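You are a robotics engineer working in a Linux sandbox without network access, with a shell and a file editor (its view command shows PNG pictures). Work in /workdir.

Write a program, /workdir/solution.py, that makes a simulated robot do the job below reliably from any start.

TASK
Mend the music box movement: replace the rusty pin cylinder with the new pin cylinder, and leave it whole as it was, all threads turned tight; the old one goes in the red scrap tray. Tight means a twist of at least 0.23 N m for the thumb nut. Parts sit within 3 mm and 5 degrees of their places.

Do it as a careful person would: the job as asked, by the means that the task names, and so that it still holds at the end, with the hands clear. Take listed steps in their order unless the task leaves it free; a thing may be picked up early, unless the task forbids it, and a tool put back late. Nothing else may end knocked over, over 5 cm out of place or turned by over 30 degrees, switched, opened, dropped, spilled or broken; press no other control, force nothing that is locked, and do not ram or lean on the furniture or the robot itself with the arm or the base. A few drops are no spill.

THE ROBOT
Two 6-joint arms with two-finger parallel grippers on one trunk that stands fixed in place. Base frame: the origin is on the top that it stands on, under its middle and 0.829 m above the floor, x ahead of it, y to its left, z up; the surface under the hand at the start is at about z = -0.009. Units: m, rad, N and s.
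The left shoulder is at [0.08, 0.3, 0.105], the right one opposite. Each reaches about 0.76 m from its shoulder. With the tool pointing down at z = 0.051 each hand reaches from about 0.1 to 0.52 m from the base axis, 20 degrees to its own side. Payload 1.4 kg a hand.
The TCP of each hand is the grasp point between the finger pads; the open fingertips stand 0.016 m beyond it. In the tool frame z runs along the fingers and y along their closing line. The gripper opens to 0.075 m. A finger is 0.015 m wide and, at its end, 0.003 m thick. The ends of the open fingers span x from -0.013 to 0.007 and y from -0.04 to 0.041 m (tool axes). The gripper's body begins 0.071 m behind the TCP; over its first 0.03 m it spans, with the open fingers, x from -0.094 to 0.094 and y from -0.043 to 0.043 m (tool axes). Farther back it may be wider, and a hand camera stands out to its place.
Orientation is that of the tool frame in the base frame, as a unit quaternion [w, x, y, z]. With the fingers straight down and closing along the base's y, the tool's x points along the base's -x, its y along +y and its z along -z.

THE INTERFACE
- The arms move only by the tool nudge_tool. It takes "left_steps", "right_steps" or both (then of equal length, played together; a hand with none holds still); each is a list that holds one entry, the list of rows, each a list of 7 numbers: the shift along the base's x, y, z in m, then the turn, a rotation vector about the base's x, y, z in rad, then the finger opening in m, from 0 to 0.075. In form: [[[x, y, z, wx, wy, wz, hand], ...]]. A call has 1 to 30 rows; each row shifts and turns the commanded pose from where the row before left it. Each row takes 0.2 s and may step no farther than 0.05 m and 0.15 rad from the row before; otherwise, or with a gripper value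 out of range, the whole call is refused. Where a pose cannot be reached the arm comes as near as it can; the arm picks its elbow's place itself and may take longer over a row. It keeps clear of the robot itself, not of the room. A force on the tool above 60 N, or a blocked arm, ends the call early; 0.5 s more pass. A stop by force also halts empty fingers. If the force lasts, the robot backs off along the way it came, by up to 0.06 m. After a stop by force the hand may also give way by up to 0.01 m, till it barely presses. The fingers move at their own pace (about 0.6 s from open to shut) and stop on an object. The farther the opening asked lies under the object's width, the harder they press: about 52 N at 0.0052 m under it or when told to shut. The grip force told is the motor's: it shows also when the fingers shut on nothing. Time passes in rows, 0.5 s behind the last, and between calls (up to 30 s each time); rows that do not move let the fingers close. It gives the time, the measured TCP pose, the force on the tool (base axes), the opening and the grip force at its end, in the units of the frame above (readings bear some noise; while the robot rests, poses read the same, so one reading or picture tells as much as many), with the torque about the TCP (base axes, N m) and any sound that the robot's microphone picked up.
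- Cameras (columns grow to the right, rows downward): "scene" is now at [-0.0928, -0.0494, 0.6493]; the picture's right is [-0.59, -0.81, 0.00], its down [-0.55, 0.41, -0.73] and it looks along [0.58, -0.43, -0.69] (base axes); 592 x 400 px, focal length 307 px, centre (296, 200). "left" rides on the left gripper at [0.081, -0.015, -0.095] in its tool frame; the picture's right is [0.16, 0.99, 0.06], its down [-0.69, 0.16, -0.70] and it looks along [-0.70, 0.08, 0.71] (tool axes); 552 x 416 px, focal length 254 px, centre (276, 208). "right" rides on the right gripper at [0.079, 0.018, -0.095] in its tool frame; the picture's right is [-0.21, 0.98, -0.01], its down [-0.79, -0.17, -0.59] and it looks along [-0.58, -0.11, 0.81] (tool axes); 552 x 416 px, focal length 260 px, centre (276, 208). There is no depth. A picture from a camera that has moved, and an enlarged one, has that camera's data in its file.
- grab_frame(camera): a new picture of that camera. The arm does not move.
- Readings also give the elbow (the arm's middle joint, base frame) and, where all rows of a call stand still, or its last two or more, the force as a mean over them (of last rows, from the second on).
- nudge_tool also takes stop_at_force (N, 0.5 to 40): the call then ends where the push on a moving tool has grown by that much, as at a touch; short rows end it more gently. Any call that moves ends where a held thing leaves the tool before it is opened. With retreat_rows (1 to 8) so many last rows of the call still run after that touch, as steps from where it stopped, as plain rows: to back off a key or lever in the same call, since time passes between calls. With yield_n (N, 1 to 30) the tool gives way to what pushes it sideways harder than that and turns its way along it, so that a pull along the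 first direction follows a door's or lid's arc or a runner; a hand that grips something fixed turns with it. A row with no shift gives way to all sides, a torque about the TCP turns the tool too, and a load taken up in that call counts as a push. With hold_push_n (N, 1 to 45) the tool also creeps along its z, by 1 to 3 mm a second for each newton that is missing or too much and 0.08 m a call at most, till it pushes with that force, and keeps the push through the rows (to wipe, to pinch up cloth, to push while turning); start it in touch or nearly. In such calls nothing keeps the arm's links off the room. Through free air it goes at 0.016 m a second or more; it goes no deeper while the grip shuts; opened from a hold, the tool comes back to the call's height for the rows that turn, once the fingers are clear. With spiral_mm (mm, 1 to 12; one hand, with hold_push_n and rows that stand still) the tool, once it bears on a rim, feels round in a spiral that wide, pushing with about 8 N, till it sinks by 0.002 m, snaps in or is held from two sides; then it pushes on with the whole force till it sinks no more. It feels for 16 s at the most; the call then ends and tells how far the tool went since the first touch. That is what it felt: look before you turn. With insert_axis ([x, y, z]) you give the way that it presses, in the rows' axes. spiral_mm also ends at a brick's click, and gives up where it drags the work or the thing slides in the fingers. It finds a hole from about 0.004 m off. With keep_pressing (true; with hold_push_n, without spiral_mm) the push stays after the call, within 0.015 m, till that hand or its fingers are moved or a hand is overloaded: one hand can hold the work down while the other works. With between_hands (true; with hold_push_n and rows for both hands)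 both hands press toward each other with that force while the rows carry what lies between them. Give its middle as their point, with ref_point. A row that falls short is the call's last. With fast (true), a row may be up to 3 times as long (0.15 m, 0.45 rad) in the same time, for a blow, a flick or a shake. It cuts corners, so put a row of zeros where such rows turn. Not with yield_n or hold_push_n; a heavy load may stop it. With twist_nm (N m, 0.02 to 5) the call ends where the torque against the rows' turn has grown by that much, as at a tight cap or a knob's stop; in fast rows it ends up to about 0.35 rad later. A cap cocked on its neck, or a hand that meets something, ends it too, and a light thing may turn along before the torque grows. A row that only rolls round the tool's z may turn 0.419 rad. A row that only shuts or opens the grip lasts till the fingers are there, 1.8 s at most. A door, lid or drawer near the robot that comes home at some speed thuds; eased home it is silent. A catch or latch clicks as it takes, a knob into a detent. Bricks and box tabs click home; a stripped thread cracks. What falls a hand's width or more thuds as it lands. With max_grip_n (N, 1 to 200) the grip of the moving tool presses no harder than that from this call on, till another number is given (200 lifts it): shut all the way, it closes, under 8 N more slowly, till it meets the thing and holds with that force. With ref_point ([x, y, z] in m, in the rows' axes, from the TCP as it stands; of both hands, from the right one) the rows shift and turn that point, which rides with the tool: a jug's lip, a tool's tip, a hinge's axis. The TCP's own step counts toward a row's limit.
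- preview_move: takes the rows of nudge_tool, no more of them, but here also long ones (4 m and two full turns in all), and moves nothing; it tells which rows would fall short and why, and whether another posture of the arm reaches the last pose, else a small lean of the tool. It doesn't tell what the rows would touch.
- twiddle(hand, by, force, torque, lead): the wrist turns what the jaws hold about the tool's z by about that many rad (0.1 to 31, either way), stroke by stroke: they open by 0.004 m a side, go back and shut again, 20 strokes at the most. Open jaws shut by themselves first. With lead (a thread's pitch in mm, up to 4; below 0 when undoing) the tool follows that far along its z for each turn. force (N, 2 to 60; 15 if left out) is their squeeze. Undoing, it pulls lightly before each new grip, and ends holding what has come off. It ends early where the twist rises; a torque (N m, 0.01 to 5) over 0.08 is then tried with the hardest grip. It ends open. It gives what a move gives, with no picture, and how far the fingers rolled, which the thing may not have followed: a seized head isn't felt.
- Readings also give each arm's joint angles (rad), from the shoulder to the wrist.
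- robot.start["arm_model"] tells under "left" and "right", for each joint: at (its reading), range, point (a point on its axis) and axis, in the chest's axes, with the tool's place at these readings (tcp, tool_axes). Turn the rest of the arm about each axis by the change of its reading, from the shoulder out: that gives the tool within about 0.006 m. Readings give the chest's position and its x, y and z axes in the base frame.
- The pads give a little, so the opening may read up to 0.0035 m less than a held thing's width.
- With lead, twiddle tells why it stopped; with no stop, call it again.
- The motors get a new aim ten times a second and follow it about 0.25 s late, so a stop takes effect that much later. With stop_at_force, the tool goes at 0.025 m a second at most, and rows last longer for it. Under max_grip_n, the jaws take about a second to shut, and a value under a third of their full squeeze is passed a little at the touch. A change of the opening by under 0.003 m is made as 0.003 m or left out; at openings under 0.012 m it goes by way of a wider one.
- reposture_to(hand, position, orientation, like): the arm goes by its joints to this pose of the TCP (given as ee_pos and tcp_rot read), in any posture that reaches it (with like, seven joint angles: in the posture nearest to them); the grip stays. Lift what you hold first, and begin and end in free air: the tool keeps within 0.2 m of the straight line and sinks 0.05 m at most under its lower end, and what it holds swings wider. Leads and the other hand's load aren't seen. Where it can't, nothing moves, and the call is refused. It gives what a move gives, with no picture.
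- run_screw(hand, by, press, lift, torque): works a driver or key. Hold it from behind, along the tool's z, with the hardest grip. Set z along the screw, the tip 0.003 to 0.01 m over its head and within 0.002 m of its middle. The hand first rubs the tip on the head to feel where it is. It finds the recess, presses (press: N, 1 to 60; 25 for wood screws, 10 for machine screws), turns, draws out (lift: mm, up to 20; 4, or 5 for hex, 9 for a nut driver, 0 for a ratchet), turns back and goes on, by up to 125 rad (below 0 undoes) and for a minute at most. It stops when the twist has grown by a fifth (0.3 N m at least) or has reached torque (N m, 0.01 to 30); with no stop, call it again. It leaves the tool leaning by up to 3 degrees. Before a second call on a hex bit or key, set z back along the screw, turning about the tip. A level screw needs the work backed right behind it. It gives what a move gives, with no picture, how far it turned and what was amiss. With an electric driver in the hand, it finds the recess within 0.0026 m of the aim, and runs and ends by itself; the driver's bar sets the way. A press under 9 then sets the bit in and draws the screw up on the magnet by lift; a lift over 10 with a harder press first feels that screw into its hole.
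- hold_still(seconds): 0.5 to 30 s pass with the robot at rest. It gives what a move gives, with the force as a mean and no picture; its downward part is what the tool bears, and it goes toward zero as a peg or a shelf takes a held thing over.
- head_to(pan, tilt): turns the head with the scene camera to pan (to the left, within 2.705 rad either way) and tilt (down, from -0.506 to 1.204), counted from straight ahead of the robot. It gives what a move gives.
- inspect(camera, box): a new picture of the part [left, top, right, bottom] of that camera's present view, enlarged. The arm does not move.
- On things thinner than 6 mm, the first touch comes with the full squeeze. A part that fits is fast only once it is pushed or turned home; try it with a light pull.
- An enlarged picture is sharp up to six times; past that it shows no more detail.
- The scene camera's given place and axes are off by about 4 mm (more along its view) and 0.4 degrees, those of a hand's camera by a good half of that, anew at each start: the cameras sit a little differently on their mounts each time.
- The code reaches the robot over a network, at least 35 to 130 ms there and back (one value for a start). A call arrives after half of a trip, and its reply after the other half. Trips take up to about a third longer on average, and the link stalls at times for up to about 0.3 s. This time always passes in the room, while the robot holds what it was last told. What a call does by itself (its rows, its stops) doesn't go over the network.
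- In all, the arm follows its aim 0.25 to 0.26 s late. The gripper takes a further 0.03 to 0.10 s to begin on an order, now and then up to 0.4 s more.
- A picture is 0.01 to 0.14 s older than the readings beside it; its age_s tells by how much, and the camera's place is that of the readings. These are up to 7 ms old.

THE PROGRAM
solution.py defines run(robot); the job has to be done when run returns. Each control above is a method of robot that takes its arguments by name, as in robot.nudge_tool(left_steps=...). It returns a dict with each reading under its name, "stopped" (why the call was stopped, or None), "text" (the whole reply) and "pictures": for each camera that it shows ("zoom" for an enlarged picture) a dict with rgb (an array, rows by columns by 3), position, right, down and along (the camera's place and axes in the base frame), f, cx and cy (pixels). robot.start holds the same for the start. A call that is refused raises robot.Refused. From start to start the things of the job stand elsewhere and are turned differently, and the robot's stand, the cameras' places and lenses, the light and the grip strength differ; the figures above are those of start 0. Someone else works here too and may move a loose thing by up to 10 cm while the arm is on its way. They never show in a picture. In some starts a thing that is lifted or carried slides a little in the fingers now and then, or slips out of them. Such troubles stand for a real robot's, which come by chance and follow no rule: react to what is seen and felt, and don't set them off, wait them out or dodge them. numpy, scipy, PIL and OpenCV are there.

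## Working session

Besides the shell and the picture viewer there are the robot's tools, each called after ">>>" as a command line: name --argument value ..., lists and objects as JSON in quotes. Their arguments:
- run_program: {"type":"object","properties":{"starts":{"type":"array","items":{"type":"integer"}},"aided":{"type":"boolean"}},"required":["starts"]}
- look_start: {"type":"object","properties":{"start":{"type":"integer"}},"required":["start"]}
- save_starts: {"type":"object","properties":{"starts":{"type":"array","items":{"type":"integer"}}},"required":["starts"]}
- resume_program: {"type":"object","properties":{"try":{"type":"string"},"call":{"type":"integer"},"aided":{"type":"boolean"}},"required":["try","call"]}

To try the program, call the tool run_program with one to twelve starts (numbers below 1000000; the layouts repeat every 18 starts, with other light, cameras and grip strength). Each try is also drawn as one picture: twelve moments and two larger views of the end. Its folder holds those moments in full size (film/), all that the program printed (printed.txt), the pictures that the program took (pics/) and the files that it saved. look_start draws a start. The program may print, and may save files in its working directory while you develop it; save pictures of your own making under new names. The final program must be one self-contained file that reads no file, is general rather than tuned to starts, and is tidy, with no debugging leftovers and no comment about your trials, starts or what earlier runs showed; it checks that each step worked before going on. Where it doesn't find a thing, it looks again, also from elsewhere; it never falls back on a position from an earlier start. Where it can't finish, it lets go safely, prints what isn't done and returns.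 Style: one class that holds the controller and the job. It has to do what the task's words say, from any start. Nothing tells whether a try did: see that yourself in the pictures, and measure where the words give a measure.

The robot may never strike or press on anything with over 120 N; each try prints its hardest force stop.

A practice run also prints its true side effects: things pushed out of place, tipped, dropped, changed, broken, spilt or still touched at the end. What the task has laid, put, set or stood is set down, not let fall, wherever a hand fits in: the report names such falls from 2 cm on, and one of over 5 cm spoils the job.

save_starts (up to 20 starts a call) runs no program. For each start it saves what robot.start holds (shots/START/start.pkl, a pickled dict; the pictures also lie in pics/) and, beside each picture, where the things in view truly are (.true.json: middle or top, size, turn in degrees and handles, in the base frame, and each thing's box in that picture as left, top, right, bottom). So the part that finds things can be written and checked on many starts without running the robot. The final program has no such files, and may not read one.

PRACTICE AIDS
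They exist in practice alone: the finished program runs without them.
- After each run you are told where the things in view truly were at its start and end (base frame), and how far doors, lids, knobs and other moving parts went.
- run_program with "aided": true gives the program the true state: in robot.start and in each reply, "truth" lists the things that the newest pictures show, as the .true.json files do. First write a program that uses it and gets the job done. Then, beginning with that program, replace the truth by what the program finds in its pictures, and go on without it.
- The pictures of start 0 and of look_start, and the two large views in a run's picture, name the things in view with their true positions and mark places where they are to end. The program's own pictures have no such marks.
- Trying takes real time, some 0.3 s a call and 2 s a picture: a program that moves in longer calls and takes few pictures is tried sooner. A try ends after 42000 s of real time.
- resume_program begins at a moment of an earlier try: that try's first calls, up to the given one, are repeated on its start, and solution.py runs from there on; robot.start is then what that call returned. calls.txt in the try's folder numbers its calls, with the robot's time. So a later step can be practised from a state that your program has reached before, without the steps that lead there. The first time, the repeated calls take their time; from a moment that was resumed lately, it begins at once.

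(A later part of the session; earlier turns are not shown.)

>>> run_program --starts '[101,112,113,114,115,116,117,118,119,120,122,124]' --aided true

```text
start 101: the program ran to its end; ended at 1000 s after 522 calls; force stops 0; side effects: none; picture: runs/056_start101/film.png
truly, at the start (base frame, m): new pin cylinder middle [0.389, -0.274, 0.014], turned -176.0 degrees; bearing keeper middle [0.381, -0.091, 0.057], turned -95.0 degrees; thumb nut middle [0.378, -0.029, 0.059], turned 129.0 degrees; thumb nut middle [0.366, -0.151, 0.058], turned -95.0 degrees; rusty pin cylinder middle [0.372, -0.09, 0.044], turned -95.0 degrees; red scrap tray top [0.277, -0.292, 0.007], turned -91.0 degrees; hair dryer switch middle [0.368, 0.333, 0.043], turned to -0.0 degrees (shut 0.0, open 50.0); hair dryer middle [0.35, 0.3, 0.031], turned -91.0 degrees; hot roller middle [0.376, 0.39, 0.025], turned 89.0 degrees; roller heater lid middle [0.539, 0.283, 0.097], turned to -0.0 degrees (shut 0.0, open 95.0); roller heater switch middle [0.468, 0.209, 0.023], turned to -0.0 degrees (shut 0.0, open 50.0); red scrap tray middle [0.277, -0.292, 0.011], turned -91.0 degrees; roller heater middle [0.54, 0.283, 0.03], turned -91.0 degrees; nail lamp button middle [0.554, -0.207, 0.104], slid to -0.0 (shut 0.0, open 0.003); repair board middle [0.324, -0.18, 0.012], turned -91.0 degrees; curling wand cord middle [0.547, -0.379, 0.044]
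truly, at the end (base frame, m): new pin cylinder middle [0.37, -0.093, 0.044], turned -103.0 degrees; bearing keeper middle [0.379, -0.096, 0.057], turned -103.0 degrees; thumb nut middle [0.384, -0.034, 0.058], turned 148.0 degrees; thumb nut middle [0.356, -0.154, 0.058], turned -107.0 degrees; rusty pin cylinder middle [0.279, -0.298, 0.019], turned -92.0 degrees; red scrap tray top [0.277, -0.294, 0.007], turned -91.0 degrees; hair dryer switch middle [0.368, 0.333, 0.043], turned to -0.0 degrees (shut 0.0, open 50.0); hair dryer middle [0.35, 0.3, 0.031], turned -91.0 degrees; hot roller middle [0.376, 0.39, 0.025], turned 89.0 degrees; red scrap tray middle [0.277, -0.294, 0.011], turned -91.0 degrees; roller heater lid middle [0.539, 0.283, 0.097], turned to -0.0 degrees (shut 0.0, open 95.0); roller heater switch middle [0.468, 0.209, 0.023], turned to -0.0 degrees (shut 0.0, open 50.0); roller heater middle [0.54, 0.283, 0.03], turned -91.0 degrees; repair board middle [0.324, -0.18, 0.012], turned -91.0 degrees; curling wand switch middle [0.281, -0.459, 0.04], turned to -0.0 degrees (shut 0.0, open 50.0); cleaner start button middle [0.451, 0.479, 0.02], slid to -0.0 (shut 0.0, open 0.003)
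truly, parts that move: hair dryer switch turns from 0 (shut) to 50 (open) degrees: -0 at the start, -0 to -0 on the way, -0 at the end; roller heater lid turns from 0 (shut) to 95 (open) degrees: -0 at the start, -0 to -0 on the way, -0 at the end; roller heater switch turns from 0 (shut) to 50 (open) degrees: -0 at the start, -0 to -0 on the way, -0 at the end; nail lamp button slides from 0 (shut) to 3 (open) mm: -0 at the start, -0 to -0 on the way, -0 at the end; wax heat dial turns from 0 (shut) to 140 (open) degrees: 0 at the start, 0 to 0 on the way, 0 at the end; cleaner start button slides from 0 (shut) to 3 (open) mm: -0 at the start, -0 to -0 on the way, -0 at the end; curling wand switch turns from 0 (shut) to 50 (open) degrees: -0 at the start, -0 to -0 on the way, -0 at the end
Trying again: the new cylinder is not where it was.
The rusty cylinder is in the tray, the new one and the keeper are in place, and the nuts are tight: 0.55 and 0.54 N m.

start 112: the program ran to its end; ended at 932 s after 503 calls; force stops 0; side effects: none; picture: runs/056_start112/film.png
truly, at the start (base frame, m): new pin cylinder middle [0.395, -0.307, 0.025], turned -82.0 degrees; bearing keeper middle [0.369, -0.109, 0.059], turned -82.0 degrees; thumb nut middle [0.351, -0.048, 0.061], turned 93.0 degrees; thumb nut middle [0.369, -0.172, 0.059], turned -82.0 degrees; rusty pin cylinder middle [0.36, -0.11, 0.045], turned -82.0 degrees; red scrap tray top [0.301, -0.317, 0.006], turned -82.0 degrees; roller heater lid middle [0.471, 0.294, 0.096], turned to -0.0 degrees (shut 0.0, open 95.0); roller heater middle [0.472, 0.294, 0.03], turned -82.0 degrees; roller heater switch middle [0.413, 0.21, 0.023], turned to -0.0 degrees (shut 0.0, open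 50.0); red scrap tray middle [0.301, -0.317, 0.01], turned -82.0 degrees; hot roller middle [0.294, 0.375, 0.025], turned 98.0 degrees; repair board middle [0.331, -0.196, 0.012], turned -82.0 degrees; hair dryer middle [0.282, 0.282, 0.03], turned -82.0 degrees; nail lamp button middle [0.562, -0.188, 0.104], slid to -0.0 (shut 0.0, open 0.003); hair dryer cord middle [0.498, 0.446, 0.05]; curling wand cord middle [0.582, -0.358, 0.044]
truly, at the end (base frame, m): new pin cylinder middle [0.36, -0.114, 0.045], turned -83.0 degrees; bearing keeper middle [0.369, -0.112, 0.058], turned -83.0 degrees; thumb nut middle [0.352, -0.051, 0.059], turned -168.0 degrees; thumb nut middle [0.368, -0.175, 0.059], turned 32.0 degrees; rusty pin cylinder middle [0.301, -0.317, 0.018], turned 99.0 degrees; red scrap tray top [0.3, -0.318, 0.006], turned -82.0 degrees; roller heater lid middle [0.471, 0.294, 0.096], turned to -0.0 degrees (shut 0.0, open 95.0); roller heater middle [0.472, 0.294, 0.03], turned -82.0 degrees; hair dryer switch middle [0.295, 0.317, 0.042], turned to -0.0 degrees (shut 0.0, open 50.0); roller heater switch middle [0.413, 0.21, 0.023], turned to -0.0 degrees (shut 0.0, open 50.0); red scrap tray middle [0.3, -0.318, 0.01], turned -82.0 degrees; hot roller middle [0.294, 0.375, 0.025], turned 98.0 degrees; repair board middle [0.331, -0.197, 0.012], turned -82.0 degrees; hair dryer middle [0.282, 0.282, 0.03], turned -82.0 degrees; hair dryer cord middle [0.498, 0.446, 0.05]; cleaner start button middle [0.354, 0.474, 0.02], slid to -0.0 (shut 0.0, open 0.003)
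truly, parts that move: roller heater lid turns from 0 (shut) to 95 (open) degrees: -0 at the start, -0 to -0 on the way, -0 at the end; roller heater switch turns from 0 (shut) to 50 (open) degrees: -0 at the start, -0 to -0 on the way, -0 at the end; nail lamp button slides from 0 (shut) to 3 (open) mm: -0 at the start, -0 to -0 on the way, -0 at the end; hair dryer switch turns from 0 (shut) to 50 (open) degrees: -0 at the start, -0 to -0 on the way, -0 at the end; wax heat dial turns from 0 (shut) to 140 (open) degrees: 0 at the start, 0 to 0 on the way, 0 at the end; cleaner start button slides from 0 (shut) to 3 (open) mm: -0 at the start, -0 to -0 on the way, -0 at the end; curling wand switch turns from 0 (shut) to 50 (open) degrees: -0 at the start, -0 to -0 on the way, -0 at the end
The rusty cylinder is in the tray, the new one and the keeper are in place, and the nuts are tight: 0.55 and 0.52 N m.

start 113: the program ran to its end; ended at 984 s after 533 calls; force stops 0; side effects: none; picture: runs/056_start113/film.png
truly, at the start (base frame, m): new pin cylinder middle [0.366, -0.299, 0.025], turned -92.0 degrees; bearing keeper middle [0.388, -0.102, 0.06], turned -89.0 degrees; thumb nut middle [0.378, -0.038, 0.062], turned -40.0 degrees; thumb nut middle [0.38, -0.166, 0.06], turned -89.0 degrees; rusty pin cylinder middle [0.379, -0.102, 0.046], turned -89.0 degrees; red scrap tray top [0.269, -0.292, 0.006], turned -92.0 degrees; hair dryer switch middle [0.381, 0.335, 0.042], turned to -0.0 degrees (shut 0.0, open 50.0); hair dryer middle [0.362, 0.303, 0.03], turned -92.0 degrees; hot roller middle [0.39, 0.392, 0.024], turned 88.0 degrees; roller heater switch middle [0.478, 0.208, 0.022], turned to -0.0 degrees (shut 0.0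, open 50.0); roller heater lid middle [0.55, 0.28, 0.096], turned to -0.0 degrees (shut 0.0, open 95.0); red scrap tray middle [0.269, -0.292, 0.01], turned -92.0 degrees; repair board middle [0.323, -0.176, 0.012], turned -92.0 degrees; curling wand cord middle [0.54, -0.381, 0.043]; roller heater middle [0.551, 0.28, 0.029], turned -92.0 degrees; toothbrush charger middle [0.552, -0.335, 0.011], turned -92.0 degrees
truly, at the end (base frame, m): new pin cylinder middle [0.376, -0.105, 0.046], turned -89.0 degrees; bearing keeper middle [0.385, -0.105, 0.059], turned -89.0 degrees; thumb nut middle [0.375, -0.041, 0.06], turned -106.0 degrees; thumb nut middle [0.376, -0.169, 0.06], turned -157.0 degrees; rusty pin cylinder middle [0.271, -0.296, 0.019], turned -93.0 degrees; red scrap tray top [0.268, -0.293, 0.006], turned -92.0 degrees; hair dryer switch middle [0.381, 0.335, 0.042], turned to -0.0 degrees (shut 0.0, open 50.0); hair dryer middle [0.362, 0.303, 0.03], turned -92.0 degrees; hot roller middle [0.39, 0.392, 0.024], turned 88.0 degrees; red scrap tray middle [0.268, -0.293, 0.01], turned -92.0 degrees; roller heater switch middle [0.478, 0.208, 0.022], turned to -0.0 degrees (shut 0.0, open 50.0); roller heater lid middle [0.55, 0.28, 0.096], turned to -0.0 degrees (shut 0.0, open 95.0); repair board middle [0.322, -0.177, 0.012], turned -92.0 degrees; roller heater middle [0.551, 0.28, 0.029], turned -92.0 degrees; curling wand switch middle [0.272, -0.454, 0.039], turned to -0.0 degrees (shut 0.0, open 50.0); cleaner start button middle [0.468, 0.479, 0.019], slid to -0.0 (shut 0.0, open 0.003)
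truly, parts that move: hair dryer switch turns from 0 (shut) to 50 (open) degrees: -0 at the start, -0 to -0 on the way, -0 at the end; roller heater switch turns from 0 (shut) to 50 (open) degrees: -0 at the start, -0 to -0 on the way, -0 at the end; roller heater lid turns from 0 (shut) to 95 (open) degrees: -0 at the start, -0 to -0 on the way, -0 at the end; wax heat dial turns from 0 (shut) to 140 (open) degrees: 0 at the start, 0 to 0 on the way, 0 at the end; cleaner start button slides from 0 (shut) to 3 (open) mm: -0 at the start, -0 to -0 on the way, -0 at the end; curling wand switch turns from 0 (shut) to 50 (open) degrees: -0 at the start, -0 to -0 on the way, -0 at the end
The rusty cylinder is in the tray, the new one and the keeper are in place, and the nuts are tight: 0.47 and 0.52 N m.

start 114: the program ran to its end; ended at 1083 s after 604 calls; force stops 0; side effects: none; picture: runs/056_start114/film.png
truly, at the start (base frame, m): new pin cylinder middle [0.306, -0.371, 0.024], turned -101.0 degrees; bearing keeper middle [0.357, -0.177, 0.056], turned -97.0 degrees; thumb nut middle [0.356, -0.115, 0.058], turned 25.0 degrees; thumb nut middle [0.341, -0.236, 0.058], turned -151.0 degrees; rusty pin cylinder middle [0.349, -0.176, 0.043], turned -97.0 degrees; red scrap tray top [0.216, -0.351, 0.006], turned -101.0 degrees; hair dryer switch middle [0.417, 0.248, 0.042], turned to -0.0 degrees (shut 0.0, open 50.0); hair dryer middle [0.394, 0.219, 0.03], turned -101.0 degrees; nail lamp button middle [0.504, -0.317, 0.103], slid to -0.0 (shut 0.0, open 0.003); hot roller middle [0.435, 0.302, 0.024], turned 79.0 degrees; nail lamp middle [0.495, -0.259, 0.047], turned -101.0 degrees; music box movement middle [0.344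, -0.175, 0.032], turned -97.0 degrees; repair board middle [0.283, -0.249, 0.011], turned -101.0 degrees; roller heater switch middle [0.494, 0.108, 0.022], turned to -0.0 degrees (shut 0.0, open 50.0); roller heater lid middle [0.577, 0.168, 0.096], turned to -0.0 degrees (shut 0.0, open 95.0); toothbrush charger middle [0.485, -0.441, 0.011], turned -101.0 degrees
truly, at the end (base frame, m): new pin cylinder middle [0.353, -0.179, 0.043], turned -98.0 degrees; bearing keeper middle [0.362, -0.18, 0.056], turned -98.0 degrees; thumb nut middle [0.361, -0.119, 0.057], turned 25.0 degrees; thumb nut middle [0.343, -0.24, 0.057], turned -86.0 degrees; rusty pin cylinder middle [0.214, -0.356, 0.018], turned 82.0 degrees; red scrap tray top [0.213, -0.353, 0.006], turned -99.0 degrees; hair dryer switch middle [0.417, 0.248, 0.042], turned to -0.0 degrees (shut 0.0, open 50.0); hair dryer middle [0.394, 0.219, 0.03], turned -101.0 degrees; hot roller middle [0.435, 0.302, 0.024], turned 79.0 degrees; repair board middle [0.284, -0.249, 0.011], turned -101.0 degrees; music box movement middle [0.347, -0.179, 0.032], turned -98.0 degrees; nail lamp button middle [0.504, -0.317, 0.103], slid to -0.0 (shut 0.0, open 0.003); red scrap tray middle [0.213, -0.353, 0.009], turned -99.0 degrees; roller heater switch middle [0.494, 0.108, 0.022], turned to -0.0 degrees (shut 0.0, open 50.0); roller heater lid middle [0.577, 0.168, 0.096], turned to -0.0 degrees (shut 0.0, open 95.0); nail lamp middle [0.495, -0.259, 0.047], turned -101.0 degrees
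truly, parts that move: hair dryer switch turns from 0 (shut) to 50 (open) degrees: -0 at the start, -0 to -0 on the way, -0 at the end; nail lamp button slides from 0 (shut) to 3 (open) mm: -0 at the start, -0 to -0 on the way, -0 at the end; roller heater switch turns from 0 (shut) to 50 (open) degrees: -0 at the start, -0 to -0 on the way, -0 at the end; roller heater lid turns from 0 (shut) to 95 (open) degrees: -0 at the start, -0 to -0 on the way, -0 at the end; wax heat dial turns from 0 (shut) to 140 (open) degrees: 0 at the start, 0 to 0 on the way, 0 at the end; cleaner start button slides from 0 (shut) to 3 (open) mm: -0 at the start, -0 to -0 on the way, -0 at the end; curling wand switch turns from 0 (shut) to 50 (open) degrees: -0 at the start, -0 to -0 on the way, -0 at the end
Trying again: this grip does not serve at the scrap tray.
Trying again: the fingers do not get round the rusty cylinder.
Trying again: this grip does not serve at the scrap tray.
Trying again: this grip does not serve at the scrap tray.
Trying again: this grip does not serve at the scrap tray.
The rusty cylinder is in the tray, the new one and the keeper are in place, and the nuts are tight: 0.51 and 0.59 N m.

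start 115: the program ran to its end; ended at 992 s after 541 calls; force stops 0; side effects: none; picture: runs/056_start115/film.png
truly, at the start (base frame, m): new pin cylinder middle [0.335, -0.4, 0.03], turned -92.0 degrees; bearing keeper middle [0.343, -0.2, 0.064], turned -92.0 degrees; thumb nut middle [0.336, -0.137, 0.065], turned -171.0 degrees; thumb nut middle [0.333, -0.263, 0.065], turned -92.0 degrees; rusty pin cylinder middle [0.334, -0.2, 0.05], turned -92.0 degrees; hot roller middle [0.363, 0.298, 0.03], turned 106.0 degrees; hair dryer switch middle [0.344, 0.232, 0.047], turned to -0.0 degrees (shut 0.0, open 50.0); nail lamp button middle [0.52, -0.311, 0.108], slid to -0.0 (shut 0.0, open 0.003); cleaner start button middle [0.429, 0.376, 0.025], slid to -0.0 (shut 0.0, open 0.003); nail lamp middle [0.502, -0.256, 0.052], turned -92.0 degrees; music box movement middle [0.329, -0.2, 0.039], turned -92.0 degrees; hair dryer middle [0.325, 0.199, 0.035], turned -92.0 degrees; repair board middle [0.291, -0.28, 0.017], turned -92.0 degrees; ultrasonic cleaner lid middle [0.502, 0.424, 0.099], turned to -0.0 degrees (shut 0.0, open 100.0); roller heater lid middle [0.514, 0.179, 0.101], turned to -0.0 degrees (shut 0.0, open 95.0); hair dryer cord middle [0.566, 0.324, 0.055]
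truly, at the end (base frame, m): new pin cylinder middle [0.335, -0.202, 0.05], turned -93.0 degrees; bearing keeper middle [0.343, -0.203, 0.064], turned -93.0 degrees; thumb nut middle [0.338, -0.138, 0.065], turned 73.0 degrees; thumb nut middle [0.331, -0.264, 0.065], turned 156.0 degrees; rusty pin cylinder middle [0.243, -0.394, 0.023], turned 89.0 degrees; red scrap tray top [0.24, -0.395, 0.011], turned -92.0 degrees; hot roller middle [0.363, 0.298, 0.03], turned 106.0 degrees; hair dryer switch middle [0.344, 0.232, 0.047], turned to -0.0 degrees (shut 0.0, open 50.0); cleaner start button middle [0.429, 0.376, 0.025], slid to -0.0 (shut 0.0, open 0.003); repair board middle [0.291, -0.28, 0.017], turned -92.0 degrees; hair dryer middle [0.325, 0.199, 0.035], turned -92.0 degrees; music box movement middle [0.329, -0.201, 0.039], turned -93.0 degrees; ultrasonic cleaner lid middle [0.502, 0.424, 0.099], turned to -0.0 degrees (shut 0.0, open 100.0); roller heater lid middle [0.514, 0.179, 0.101], turned to -0.0 degrees (shut 0.0, open 95.0); hair dryer cord middle [0.566, 0.324, 0.055]; ultrasonic cleaner middle [0.498, 0.424, 0.047], turned -92.0 degrees
truly, parts that move: hair dryer switch turns from 0 (shut) to 50 (open) degrees: -0 at the start, -0 to -0 on the way, -0 at the end; nail lamp button slides from 0 (shut) to 3 (open) mm: -0 at the start, -0 to -0 on the way, -0 at the end; cleaner start button slides from 0 (shut) to 3 (open) mm: -0 at the start, -0 to -0 on the way, -0 at the end; ultrasonic cleaner lid turns from 0 (shut) to 100 (open) degrees: -0 at the start, -0 to -0 on the way, -0 at the end; roller heater lid turns from 0 (shut) to 95 (open) degrees: -0 at the start, -0 to -0 on the way, -0 at the end; wax heat dial turns from 0 (shut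) to 140 (open) degrees: 0 at the start, 0 to 0 on the way, 0 at the end; curling wand switch turns from 0 (shut) to 50 (open) degrees: -0 at the start, -0 to -0 on the way, -0 at the end
Trying again: the far side nut is not where it was.
The rusty cylinder is in the tray, the new one and the keeper are in place, and the nuts are tight: 0.48 and 0.51 N m.

start 116: the program ran to its end; ended at 1073 s after 537 calls; force stops 0; side effects: none; picture: runs/056_start116/film.png
truly, at the start (base frame, m): new pin cylinder middle [0.423, -0.278, 0.027], turned -76.0 degrees; bearing keeper middle [0.387, -0.098, 0.061], turned -77.0 degrees; thumb nut middle [0.364, -0.039, 0.064], turned 22.0 degrees; thumb nut middle [0.392, -0.162, 0.064], turned -101.0 degrees; rusty pin cylinder middle [0.378, -0.1, 0.047], turned -77.0 degrees; red scrap tray top [0.33, -0.299, 0.008], turned -76.0 degrees; roller heater lid middle [0.437, 0.328, 0.098], turned to -0.0 degrees (shut 0.0, open 95.0); roller heater switch middle [0.388, 0.238, 0.025], turned to -0.0 degrees (shut 0.0, open 50.0); roller heater middle [0.438, 0.328, 0.032], turned -76.0 degrees; red scrap tray middle [0.33, -0.299, 0.012], turned -76.0 degrees; repair board middle [0.348, -0.174, 0.014], turned -76.0 degrees; curling wand switch middle [0.377, -0.455, 0.041], turned to -0.0 degrees (shut 0.0, open 50.0); hair dryer middle [0.25, 0.296, 0.032], turned -76.0 degrees; hair dryer cord middle [0.448, 0.481, 0.052]; wax warmer cord middle [0.59, 0.208, 0.08]; music box movement middle [0.373, -0.101, 0.036], turned -77.0 degrees
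truly, at the end (base frame, m): new pin cylinder middle [0.375, -0.102, 0.047], turned -77.0 degrees; bearing keeper middle [0.384, -0.101, 0.061], turned -77.0 degrees; thumb nut middle [0.361, -0.041, 0.062], turned -22.0 degrees; thumb nut middle [0.389, -0.164, 0.062], turned -139.0 degrees; rusty pin cylinder middle [0.33, -0.298, 0.021], turned 105.0 degrees; red scrap tray top [0.329, -0.3, 0.008], turned -76.0 degrees; roller heater lid middle [0.437, 0.328, 0.098], turned to -0.0 degrees (shut 0.0, open 95.0); roller heater switch middle [0.388, 0.238, 0.025], turned to -0.0 degrees (shut 0.0, open 50.0); roller heater middle [0.438, 0.328, 0.032], turned -76.0 degrees; red scrap tray middle [0.329, -0.3, 0.012], turned -76.0 degrees; hair dryer switch middle [0.259, 0.333, 0.044], turned to -0.0 degrees (shut 0.0, open 50.0); repair board middle [0.346, -0.175, 0.014], turned -76.0 degrees; curling wand switch middle [0.377, -0.455, 0.041], turned to -0.0 degrees (shut 0.0, open 50.0); roller heater cord middle [0.533, 0.429, 0.078]; hot roller middle [0.252, 0.39, 0.027], turned 104.0 degrees; hair dryer middle [0.25, 0.296, 0.032], turned -76.0 degrees
truly, parts that move: roller heater lid turns from 0 (shut) to 95 (open) degrees: -0 at the start, -0 to -0 on the way, -0 at the end; roller heater switch turns from 0 (shut) to 50 (open) degrees: -0 at the start, -0 to -0 on the way, -0 at the end; curling wand switch turns from 0 (shut) to 50 (open) degrees: -0 at the start, -0 to -0 on the way, -0 at the end; hair dryer switch turns from 0 (shut) to 50 (open) degrees: -0 at the start, -0 to -0 on the way, -0 at the end; nail lamp button slides from 0 (shut) to 3 (open) mm: -0 at the start, -0 to -0 on the way, -0 at the end; wax heat dial turns from 0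 (shut) to 140 (open) degrees: 0 at the start, 0 to 0 on the way, 0 at the end
The rusty cylinder is in the tray, the new one and the keeper are in place, and the nuts are tight: 0.51 and 0.53 N m.

start 117: the program ran to its end; ended at 1002 s after 486 calls; force stops 0; side effects: none; picture: runs/056_start117/film.png
truly, at the start (base frame, m): new pin cylinder middle [0.381, -0.374, 0.026], turned -86.0 degrees; bearing keeper middle [0.369, -0.173, 0.06], turned -86.0 degrees; thumb nut middle [0.356, -0.111, 0.063], turned -55.0 degrees; thumb nut middle [0.364, -0.237, 0.062], turned 139.0 degrees; rusty pin cylinder middle [0.36, -0.174, 0.046], turned -86.0 degrees; red scrap tray top [0.285, -0.378, 0.007], turned -86.0 degrees; hot roller middle [0.33, 0.314, 0.025], turned 94.0 degrees; roller heater lid middle [0.501, 0.22, 0.097], turned to -0.0 degrees (shut 0.0, open 95.0); repair board middle [0.324, -0.258, 0.013], turned -86.0 degrees; cleaner start button middle [0.397, 0.409, 0.02], slid to -0.0 (shut 0.0, open 0.003); hair dryer middle [0.312, 0.222, 0.031], turned -86.0 degrees; nail lamp button middle [0.556, -0.267, 0.104], slid to -0.0 (shut 0.0, open 0.003); roller heater middle [0.502, 0.22, 0.03], turned -86.0 degrees; music box movement middle [0.355, -0.174, 0.034], turned -86.0 degrees; hair dryer cord middle [0.539, 0.369, 0.051]; red scrap tray middle [0.285, -0.378, 0.011], turned -86.0 degrees
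truly, at the end (base frame, m): new pin cylinder middle [0.36, -0.179, 0.046], turned -86.0 degrees; bearing keeper middle [0.37, -0.178, 0.06], turned -85.0 degrees; thumb nut middle [0.355, -0.116, 0.061], turned -138.0 degrees; thumb nut middle [0.365, -0.242, 0.061], turned 81.0 degrees; rusty pin cylinder middle [0.289, -0.381, 0.02], turned 95.0 degrees; red scrap tray top [0.286, -0.377, 0.007], turned -86.0 degrees; hot roller middle [0.33, 0.314, 0.025], turned 94.0 degrees; roller heater lid middle [0.501, 0.22, 0.097], turned to -0.0 degrees (shut 0.0, open 95.0); repair board middle [0.325, -0.26, 0.013], turned -86.0 degrees; cleaner start button middle [0.397, 0.409, 0.02], slid to -0.0 (shut 0.0, open 0.003); hair dryer middle [0.312, 0.222, 0.031], turned -86.0 degrees; roller heater middle [0.502, 0.22, 0.03], turned -86.0 degrees; red scrap tray middle [0.286, -0.377, 0.011], turned -86.0 degrees; music box movement middle [0.355, -0.18, 0.034], turned -86.0 degrees; hair dryer cord middle [0.539, 0.369, 0.051]; ultrasonic cleaner lid middle [0.466, 0.463, 0.095], turned to -0.0 degrees (shut 0.0, open 100.0)
truly, parts that move: roller heater lid turns from 0 (shut) to 95 (open) degrees: -0 at the start, -0 to -0 on the way, -0 at the end; cleaner start button slides from 0 (shut) to 3 (open) mm: -0 at the start, -0 to -0 on the way, -0 at the end; nail lamp button slides from 0 (shut) to 3 (open) mm: -0 at the start, -0 to -0 on the way, -0 at the end; ultrasonic cleaner lid turns from 0 (shut) to 100 (open) degrees: -0 at the start, -0 to -0 on the way, -0 at the end; roller heater switch turns from 0 (shut) to 50 (open) degrees: -0 at the start, -0 to -0 on the way, -0 at the end; wax heat dial turns from 0 (shut) to 140 (open) degrees: 0 at the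 start, 0 to 0 on the way, 0 at the end; curling wand switch turns from 0 (shut) to 50 (open) degrees: -0 at the start, -0 to -0 on the way, -0 at the end
The rusty cylinder is in the tray, the new one and the keeper are in place, and the nuts are tight: 0.54 and 0.51 N m.

start 118: the program ran to its end; ended at 988 s after 537 calls; force stops 0; side effects: none; picture: runs/056_start118/film.png
truly, at the start (base frame, m): new pin cylinder middle [0.391, -0.331, 0.03], turned -83.0 degrees; bearing keeper middle [0.377, -0.137, 0.065], turned -77.0 degrees; thumb nut middle [0.354, -0.076, 0.068], turned 161.0 degrees; thumb nut middle [0.382, -0.203, 0.066], turned -77.0 degrees; rusty pin cylinder middle [0.368, -0.139, 0.051], turned -77.0 degrees; red scrap tray top [0.292, -0.341, 0.011], turned -83.0 degrees; roller heater lid middle [0.473, 0.273, 0.1], turned to -0.0 degrees (shut 0.0, open 95.0); hair dryer switch middle [0.297, 0.299, 0.046], turned to -0.0 degrees (shut 0.0, open 50.0); roller heater middle [0.474, 0.273, 0.034], turned -83.0 degrees; roller heater switch middle [0.414, 0.19, 0.027], turned to -0.0 degrees (shut 0.0, open 50.0); hot roller middle [0.297, 0.356, 0.029], turned 97.0 degrees; repair board middle [0.326, -0.215, 0.016], turned -83.0 degrees; red scrap tray middle [0.292, -0.341, 0.015], turned -83.0 degrees; hair dryer middle [0.284, 0.264, 0.034], turned -83.0 degrees; nail lamp button middle [0.557, -0.21, 0.108], slid to -0.0 (shut 0.0, open 0.003); hair dryer cord middle [0.502, 0.424, 0.054]
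truly, at the end (base frame, m): new pin cylinder middle [0.365, -0.143, 0.051], turned -79.0 degrees; bearing keeper middle [0.374, -0.141, 0.065], turned -78.0 degrees; thumb nut middle [0.352, -0.078, 0.066], turned -136.0 degrees; thumb nut middle [0.378, -0.206, 0.066], turned 9.0 degrees; rusty pin cylinder middle [0.294, -0.342, 0.024], turned 98.0 degrees; red scrap tray top [0.292, -0.342, 0.011], turned -83.0 degrees; roller heater lid middle [0.473, 0.273, 0.1], turned to -0.0 degrees (shut 0.0, open 95.0); hair dryer switch middle [0.297, 0.299, 0.046], turned to -0.0 degrees (shut 0.0, open 50.0); roller heater middle [0.474, 0.273, 0.034], turned -83.0 degrees; red scrap tray middle [0.292, -0.342, 0.015], turned -83.0 degrees; roller heater switch middle [0.414, 0.19, 0.027], turned to -0.0 degrees (shut 0.0, open 50.0); hot roller middle [0.297, 0.356, 0.029], turned 97.0 degrees; repair board middle [0.325, -0.216, 0.016], turned -83.0 degrees; hair dryer middle [0.284, 0.264, 0.034], turned -83.0 degrees; hair dryer cord middle [0.502, 0.424, 0.054]; music box movement middle [0.36, -0.143, 0.039], turned -79.0 degrees
truly, parts that move: roller heater lid turns from 0 (shut) to 95 (open) degrees: -0 at the start, -0 to -0 on the way, -0 at the end; hair dryer switch turns from 0 (shut) to 50 (open) degrees: -0 at the start, -0 to -0 on the way, -0 at the end; roller heater switch turns from 0 (shut) to 50 (open) degrees: -0 at the start, -0 to -0 on the way, -0 at the end; nail lamp button slides from 0 (shut) to 3 (open) mm: -0 at the start, -0 to -0 on the way, -0 at the end; cleaner start button slides from 0 (shut) to 3 (open) mm: -0 at the start, -0 to -0 on the way, -0 at the end; wax heat dial turns from 0 (shut) to 140 (open) degrees: 0 at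 the start, 0 to 0 on the way, 0 at the end; curling wand switch turns from 0 (shut) to 50 (open) degrees: -0 at the start, -0 to -0 on the way, -0 at the end
Trying again: the key side nut is not where it was.
The rusty cylinder is in the tray, the new one and the keeper are in place, and the nuts are tight: 0.53 and 0.52 N m.

start 119: the program ran to its end; ended at 1011 s after 527 calls; force stops 0; side effects: none; picture: runs/056_start119/film.png
truly, at the start (base frame, m): new pin cylinder middle [0.389, -0.274, 0.014], turned -176.0 degrees; bearing keeper middle [0.381, -0.091, 0.057], turned -95.0 degrees; thumb nut middle [0.378, -0.029, 0.059], turned 129.0 degrees; thumb nut middle [0.366, -0.151, 0.058], turned -95.0 degrees; rusty pin cylinder middle [0.372, -0.09, 0.044], turned -95.0 degrees; red scrap tray top [0.277, -0.292, 0.007], turned -91.0 degrees; hair dryer switch middle [0.368, 0.333, 0.043], turned to -0.0 degrees (shut 0.0, open 50.0); hair dryer middle [0.35, 0.3, 0.031], turned -91.0 degrees; hot roller middle [0.376, 0.39, 0.025], turned 89.0 degrees; roller heater lid middle [0.539, 0.283, 0.097], turned to -0.0 degrees (shut 0.0, open 95.0); roller heater switch middle [0.468, 0.209, 0.023], turned to -0.0 degrees (shut 0.0, open 50.0); red scrap tray middle [0.277, -0.292, 0.011], turned -91.0 degrees; roller heater middle [0.54, 0.283, 0.03], turned -91.0 degrees; nail lamp button middle [0.554, -0.207, 0.104], slid to -0.0 (shut 0.0, open 0.003); repair board middle [0.324, -0.18, 0.012], turned -91.0 degrees; curling wand cord middle [0.547, -0.379, 0.044]
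truly, at the end (base frame, m): new pin cylinder middle [0.368, -0.092, 0.044], turned -97.0 degrees; bearing keeper middle [0.376, -0.092, 0.057], turned -96.0 degrees; thumb nut middle [0.375, -0.031, 0.058], turned 142.0 degrees; thumb nut middle [0.36, -0.152, 0.058], turned -105.0 degrees; rusty pin cylinder middle [0.277, -0.295, 0.019], turned -91.0 degrees; red scrap tray top [0.275, -0.292, 0.007], turned -91.0 degrees; hair dryer switch middle [0.368, 0.333, 0.043], turned to -0.0 degrees (shut 0.0, open 50.0); hair dryer middle [0.35, 0.3, 0.031], turned -91.0 degrees; hot roller middle [0.376, 0.39, 0.025], turned 89.0 degrees; roller heater lid middle [0.539, 0.283, 0.097], turned to -0.0 degrees (shut 0.0, open 95.0); red scrap tray middle [0.275, -0.292, 0.011], turned -91.0 degrees; roller heater switch middle [0.468, 0.209, 0.023], turned to -0.0 degrees (shut 0.0, open 50.0); roller heater middle [0.54, 0.283, 0.03], turned -91.0 degrees; repair board middle [0.323, -0.18, 0.012], turned -91.0 degrees; curling wand switch middle [0.281, -0.459, 0.04], turned to -0.0 degrees (shut 0.0, open 50.0); cleaner start button middle [0.451, 0.479, 0.02], slid to -0.0 (shut 0.0, open 0.003)
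truly, parts that move: hair dryer switch turns from 0 (shut) to 50 (open) degrees: -0 at the start, -0 to -0 on the way, -0 at the end; roller heater lid turns from 0 (shut) to 95 (open) degrees: -0 at the start, -0 to -0 on the way, -0 at the end; roller heater switch turns from 0 (shut) to 50 (open) degrees: -0 at the start, -0 to -0 on the way, -0 at the end; nail lamp button slides from 0 (shut) to 3 (open) mm: -0 at the start, -0 to -0 on the way, -0 at the end; wax heat dial turns from 0 (shut) to 140 (open) degrees: 0 at the start, 0 to 0 on the way, 0 at the end; cleaner start button slides from 0 (shut) to 3 (open) mm: -0 at the start, -0 to -0 on the way, -0 at the end; curling wand switch turns from 0 (shut) to 50 (open) degrees: -0 at the start, -0 to -0 on the way, -0 at the end
Trying again: the new cylinder is not where it was.
The rusty cylinder is in the tray, the new one and the keeper are in place, and the nuts are tight: 0.45 and 0.49 N m.

start 120: the program ran to its end; ended at 946 s after 497 calls; force stops 0; side effects: none; picture: runs/056_start120/film.png
truly, at the start (base frame, m): new pin cylinder middle [0.343, -0.371, 0.029], turned -95.0 degrees; bearing keeper middle [0.375, -0.146, 0.063], turned -99.0 degrees; thumb nut middle [0.376, -0.082, 0.064], turned -99.0 degrees; thumb nut middle [0.357, -0.207, 0.065], turned -14.0 degrees; rusty pin cylinder middle [0.366, -0.145, 0.049], turned -99.0 degrees; red scrap tray top [0.247, -0.359, 0.009], turned -95.0 degrees; hair dryer switch middle [0.389, 0.261, 0.045], turned to -0.0 degrees (shut 0.0, open 50.0); hot roller middle [0.402, 0.317, 0.028], turned 85.0 degrees; hair dryer middle [0.369, 0.23, 0.034], turned -95.0 degrees; nail lamp button middle [0.533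, -0.292, 0.107], slid to -0.0 (shut 0.0, open 0.003); repair board middle [0.306, -0.246, 0.015], turned -95.0 degrees; nail lamp middle [0.518, -0.235, 0.05], turned -95.0 degrees; roller heater lid middle [0.556, 0.198, 0.099], turned to -0.0 degrees (shut 0.0, open 95.0); music box movement middle [0.361, -0.144, 0.037], turned -99.0 degrees; red scrap tray middle [0.247, -0.359, 0.013], turned -95.0 degrees; roller heater switch middle [0.48, 0.129, 0.026], turned to -0.0 degrees (shut 0.0, open 50.0)
truly, at the end (base frame, m): new pin cylinder middle [0.366, -0.146, 0.049], turned -100.0 degrees; bearing keeper middle [0.376, -0.148, 0.063], turned -100.0 degrees; thumb nut middle [0.377, -0.084, 0.064], turned -101.0 degrees; thumb nut middle [0.355, -0.209, 0.064], turned 68.0 degrees; rusty pin cylinder middle [0.25, -0.358, 0.022], turned 85.0 degrees; red scrap tray top [0.247, -0.359, 0.009], turned -95.0 degrees; hair dryer switch middle [0.389, 0.261, 0.045], turned to -0.0 degrees (shut 0.0, open 50.0); hot roller middle [0.402, 0.317, 0.028], turned 85.0 degrees; hair dryer middle [0.369, 0.23, 0.034], turned -95.0 degrees; repair board middle [0.306, -0.247, 0.015], turned -95.0 degrees; red scrap tray middle [0.247, -0.359, 0.013], turned -95.0 degrees; roller heater lid middle [0.556, 0.198, 0.099], turned to -0.0 degrees (shut 0.0, open 95.0); music box movement middle [0.361, -0.145, 0.037], turned -100.0 degrees; roller heater switch middle [0.48, 0.129, 0.026], turned to -0.0 degrees (shut 0.0, open 50.0); roller heater middle [0.557, 0.198, 0.033], turned -95.0 degrees; nail lamp button middle [0.533, -0.292, 0.107], slid to -0.0 (shut 0.0, open 0.003)
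truly, parts that move: hair dryer switch turns from 0 (shut) to 50 (open) degrees: -0 at the start, -0 to -0 on the way, -0 at the end; nail lamp button slides from 0 (shut) to 3 (open) mm: -0 at the start, -0 to -0 on the way, -0 at the end; roller heater lid turns from 0 (shut) to 95 (open) degrees: -0 at the start, -0 to -0 on the way, -0 at the end; roller heater switch turns from 0 (shut) to 50 (open) degrees: -0 at the start, -0 to -0 on the way, -0 at the end; wax heat dial turns from 0 (shut) to 140 (open) degrees: 0 at the start, 0 to 0 on the way, 0 at the end; ultrasonic cleaner lid turns from 0 (shut) to 100 (open) degrees: -0 at the start, -0 to -0 on the way, -0 at the end; curling wand switch turns from 0 (shut) to 50 (open) degrees: -0 at the start, -0 to -0 on the way, -0 at the end
Trying again: the key side nut is not where it was.
The rusty cylinder is in the tray, the new one and the keeper are in place, and the nuts are tight: 0.48 and 0.53 N m.

start 122: the program ran to its end; ended at 1053 s after 613 calls; force stops 0; side effects: none; picture: runs/056_start122/film.png
truly, at the start (base frame, m): new pin cylinder middle [0.392, -0.378, 0.032], turned -86.0 degrees; bearing keeper middle [0.388, -0.157, 0.067], turned -88.0 degrees; thumb nut middle [0.377, -0.092, 0.068], turned -175.0 degrees; thumb nut middle [0.381, -0.223, 0.068], turned -88.0 degrees; rusty pin cylinder middle [0.379, -0.157, 0.052], turned -88.0 degrees; red scrap tray top [0.292, -0.381, 0.012], turned -86.0 degrees; hair dryer switch middle [0.34, 0.257, 0.047], turned to -0.0 degrees (shut 0.0, open 50.0); hot roller middle [0.344, 0.315, 0.03], turned 94.0 degrees; repair board middle [0.334, -0.257, 0.018], turned -86.0 degrees; roller heater lid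 middle [0.514, 0.22, 0.101], turned to -0.0 degrees (shut 0.0, open 95.0); hair dryer middle [0.325, 0.223, 0.036], turned -86.0 degrees; cleaner start button middle [0.412, 0.409, 0.025], slid to -0.0 (shut 0.0, open 0.003); roller heater middle [0.515, 0.22, 0.035], turned -86.0 degrees; nail lamp button middle [0.565, -0.268, 0.109], slid to -0.0 (shut 0.0, open 0.003); music box movement middle [0.374, -0.157, 0.04], turned -88.0 degrees; red scrap tray middle [0.292, -0.381, 0.016], turned -86.0 degrees
truly, at the end (base frame, m): new pin cylinder middle [0.378, -0.158, 0.052], turned -89.0 degrees; bearing keeper middle [0.388, -0.159, 0.067], turned -89.0 degrees; thumb nut middle [0.376, -0.093, 0.068], turned 81.0 degrees; thumb nut middle [0.379, -0.224, 0.068], turned -70.0 degrees; rusty pin cylinder middle [0.292, -0.379, 0.025], turned 94.0 degrees; red scrap tray top [0.292, -0.382, 0.012], turned -87.0 degrees; hair dryer switch middle [0.34, 0.257, 0.047], turned to -0.0 degrees (shut 0.0, open 50.0); hot roller middle [0.344, 0.315, 0.03], turned 94.0 degrees; roller heater lid middle [0.514, 0.22, 0.101], turned to -0.0 degrees (shut 0.0, open 95.0); repair board middle [0.334, -0.258, 0.018], turned -86.0 degrees; hair dryer middle [0.325, 0.223, 0.036], turned -86.0 degrees; cleaner start button middle [0.412, 0.409, 0.025], slid to -0.0 (shut 0.0, open 0.003); red scrap tray middle [0.292, -0.382, 0.016], turned -87.0 degrees; roller heater middle [0.515, 0.22, 0.035], turned -86.0 degrees; hair dryer cord middle [0.554, 0.369, 0.055]; roller heater switch middle [0.449, 0.141, 0.028], turned to -0.0 degrees (shut 0.0, open 50.0)
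truly, parts that move: hair dryer switch turns from 0 (shut) to 50 (open) degrees: -0 at the start, -0 to -0 on the way, -0 at the end; roller heater lid turns from 0 (shut) to 95 (open) degrees: -0 at the start, -0 to -0 on the way, -0 at the end; cleaner start button slides from 0 (shut) to 3 (open) mm: -0 at the start, -0 to -0 on the way, -0 at the end; nail lamp button slides from 0 (shut) to 3 (open) mm: -0 at the start, -0 to -0 on the way, -0 at the end; wax heat dial turns from 0 (shut) to 140 (open) degrees: 0 at the start, 0 to 0 on the way, 0 at the end; roller heater switch turns from 0 (shut) to 50 (open) degrees: -0 at the start, -0 to -0 on the way, -0 at the end; curling wand switch turns from 0 (shut) to 50 (open) degrees: -0 at the start, -0 to -0 on the way, -0 at the end
Stopped because the far side nut took a twist of only 0.05 N m and may not be tight. Not done: look over the movement.

start 124: the program ran to its end; ended at 1184 s after 622 calls; force stops 0; side effects: none; picture: runs/056_start124/film.png
truly, at the start (base frame, m): new pin cylinder middle [0.42, -0.215, 0.025], turned -79.0 degrees; bearing keeper middle [0.387, -0.003, 0.058], turned -86.0 degrees; thumb nut middle [0.373, 0.057, 0.06], turned -60.0 degrees; thumb nut middle [0.383, -0.065, 0.059], turned 19.0 degrees; rusty pin cylinder middle [0.378, -0.004, 0.045], turned -86.0 degrees; red scrap tray top [0.328, -0.23, 0.007], turned -79.0 degrees; roller heater switch middle [0.415, 0.3, 0.023], turned to -0.0 degrees (shut 0.0, open 50.0); roller heater lid middle [0.469, 0.387, 0.097], turned to -0.0 degrees (shut 0.0, open 95.0); curling wand switch middle [0.366, -0.392, 0.04], turned to -0.0 degrees (shut 0.0, open 50.0); red scrap tray middle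 [0.328, -0.23, 0.01], turned -79.0 degrees; roller heater middle [0.47, 0.387, 0.03], turned -79.0 degrees; wax heat dial middle [0.417, 0.147, 0.035], turned to 0.0 degrees (shut 0.0, open 140.0); wax warmer middle [0.503, 0.164, 0.033], turned -79.0 degrees; hair dryer middle [0.281, 0.366, 0.031], turned -79.0 degrees; rechargeable cell middle [0.497, -0.4, 0.004], turned -75.0 degrees; curling wand middle [0.39, -0.489, 0.014], turned -79.0 degrees
truly, at the end (base frame, m): new pin cylinder middle [0.376, 0.001, 0.045], turned -85.0 degrees; bearing keeper middle [0.386, 0.001, 0.058], turned -86.0 degrees; thumb nut middle [0.372, 0.062, 0.059], turned 142.0 degrees; thumb nut middle [0.382, -0.061, 0.059], turned -40.0 degrees; rusty pin cylinder middle [0.329, -0.232, 0.019], turned -79.0 degrees; red scrap tray top [0.328, -0.228, 0.007], turned -79.0 degrees; roller heater switch middle [0.415, 0.3, 0.023], turned to -0.0 degrees (shut 0.0, open 50.0); hair dryer switch middle [0.292, 0.401, 0.043], turned to -0.0 degrees (shut 0.0, open 50.0); red scrap tray middle [0.328, -0.228, 0.01], turned -79.0 degrees; curling wand switch middle [0.366, -0.392, 0.04], turned to -0.0 degrees (shut 0.0, open 50.0); hair dryer middle [0.281, 0.366, 0.031], turned -79.0 degrees; roller heater lid middle [0.469, 0.387, 0.097], turned to -0.0 degrees (shut 0.0, open 95.0); wax heat dial middle [0.417, 0.147, 0.035], turned to 0.0 degrees (shut 0.0, open 140.0); hot roller middle [0.288, 0.459, 0.025], turned 101.0 degrees; roller heater middle [0.47, 0.387, 0.03], turned -79.0 degrees; curling wand middle [0.39, -0.489, 0.014], turned -79.0 degrees
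truly, parts that move: roller heater switch turns from 0 (shut) to 50 (open) degrees: -0 at the start, -0 to -0 on the way, -0 at the end; roller heater lid turns from 0 (shut) to 95 (open) degrees: -0 at the start, -0 to -0 on the way, -0 at the end; curling wand switch turns from 0 (shut) to 50 (open) degrees: -0 at the start, -0 to -0 on the way, -0 at the end; wax heat dial turns from 0 (shut) to 140 (open) degrees: 0 at the start, 0 to 0 on the way, 0 at the end; hair dryer switch turns from 0 (shut) to 50 (open) degrees: -0 at the start, -0 to -0 on the way, -0 at the end; nail lamp button slides from 0 (shut) to 3 (open) mm: -0 at the start, -0 to -0 on the way, -0 at the end; sprung minus contact slides from 0 (shut) to 4 (open) mm: -0 at the start, -0 to -0 on the way, -0 at the end
Trying again: the far side nut is not where it was.
The rusty cylinder is in the tray, the new one and the keeper are in place, and the nuts are tight: 0.45 and 0.48 N m.
```

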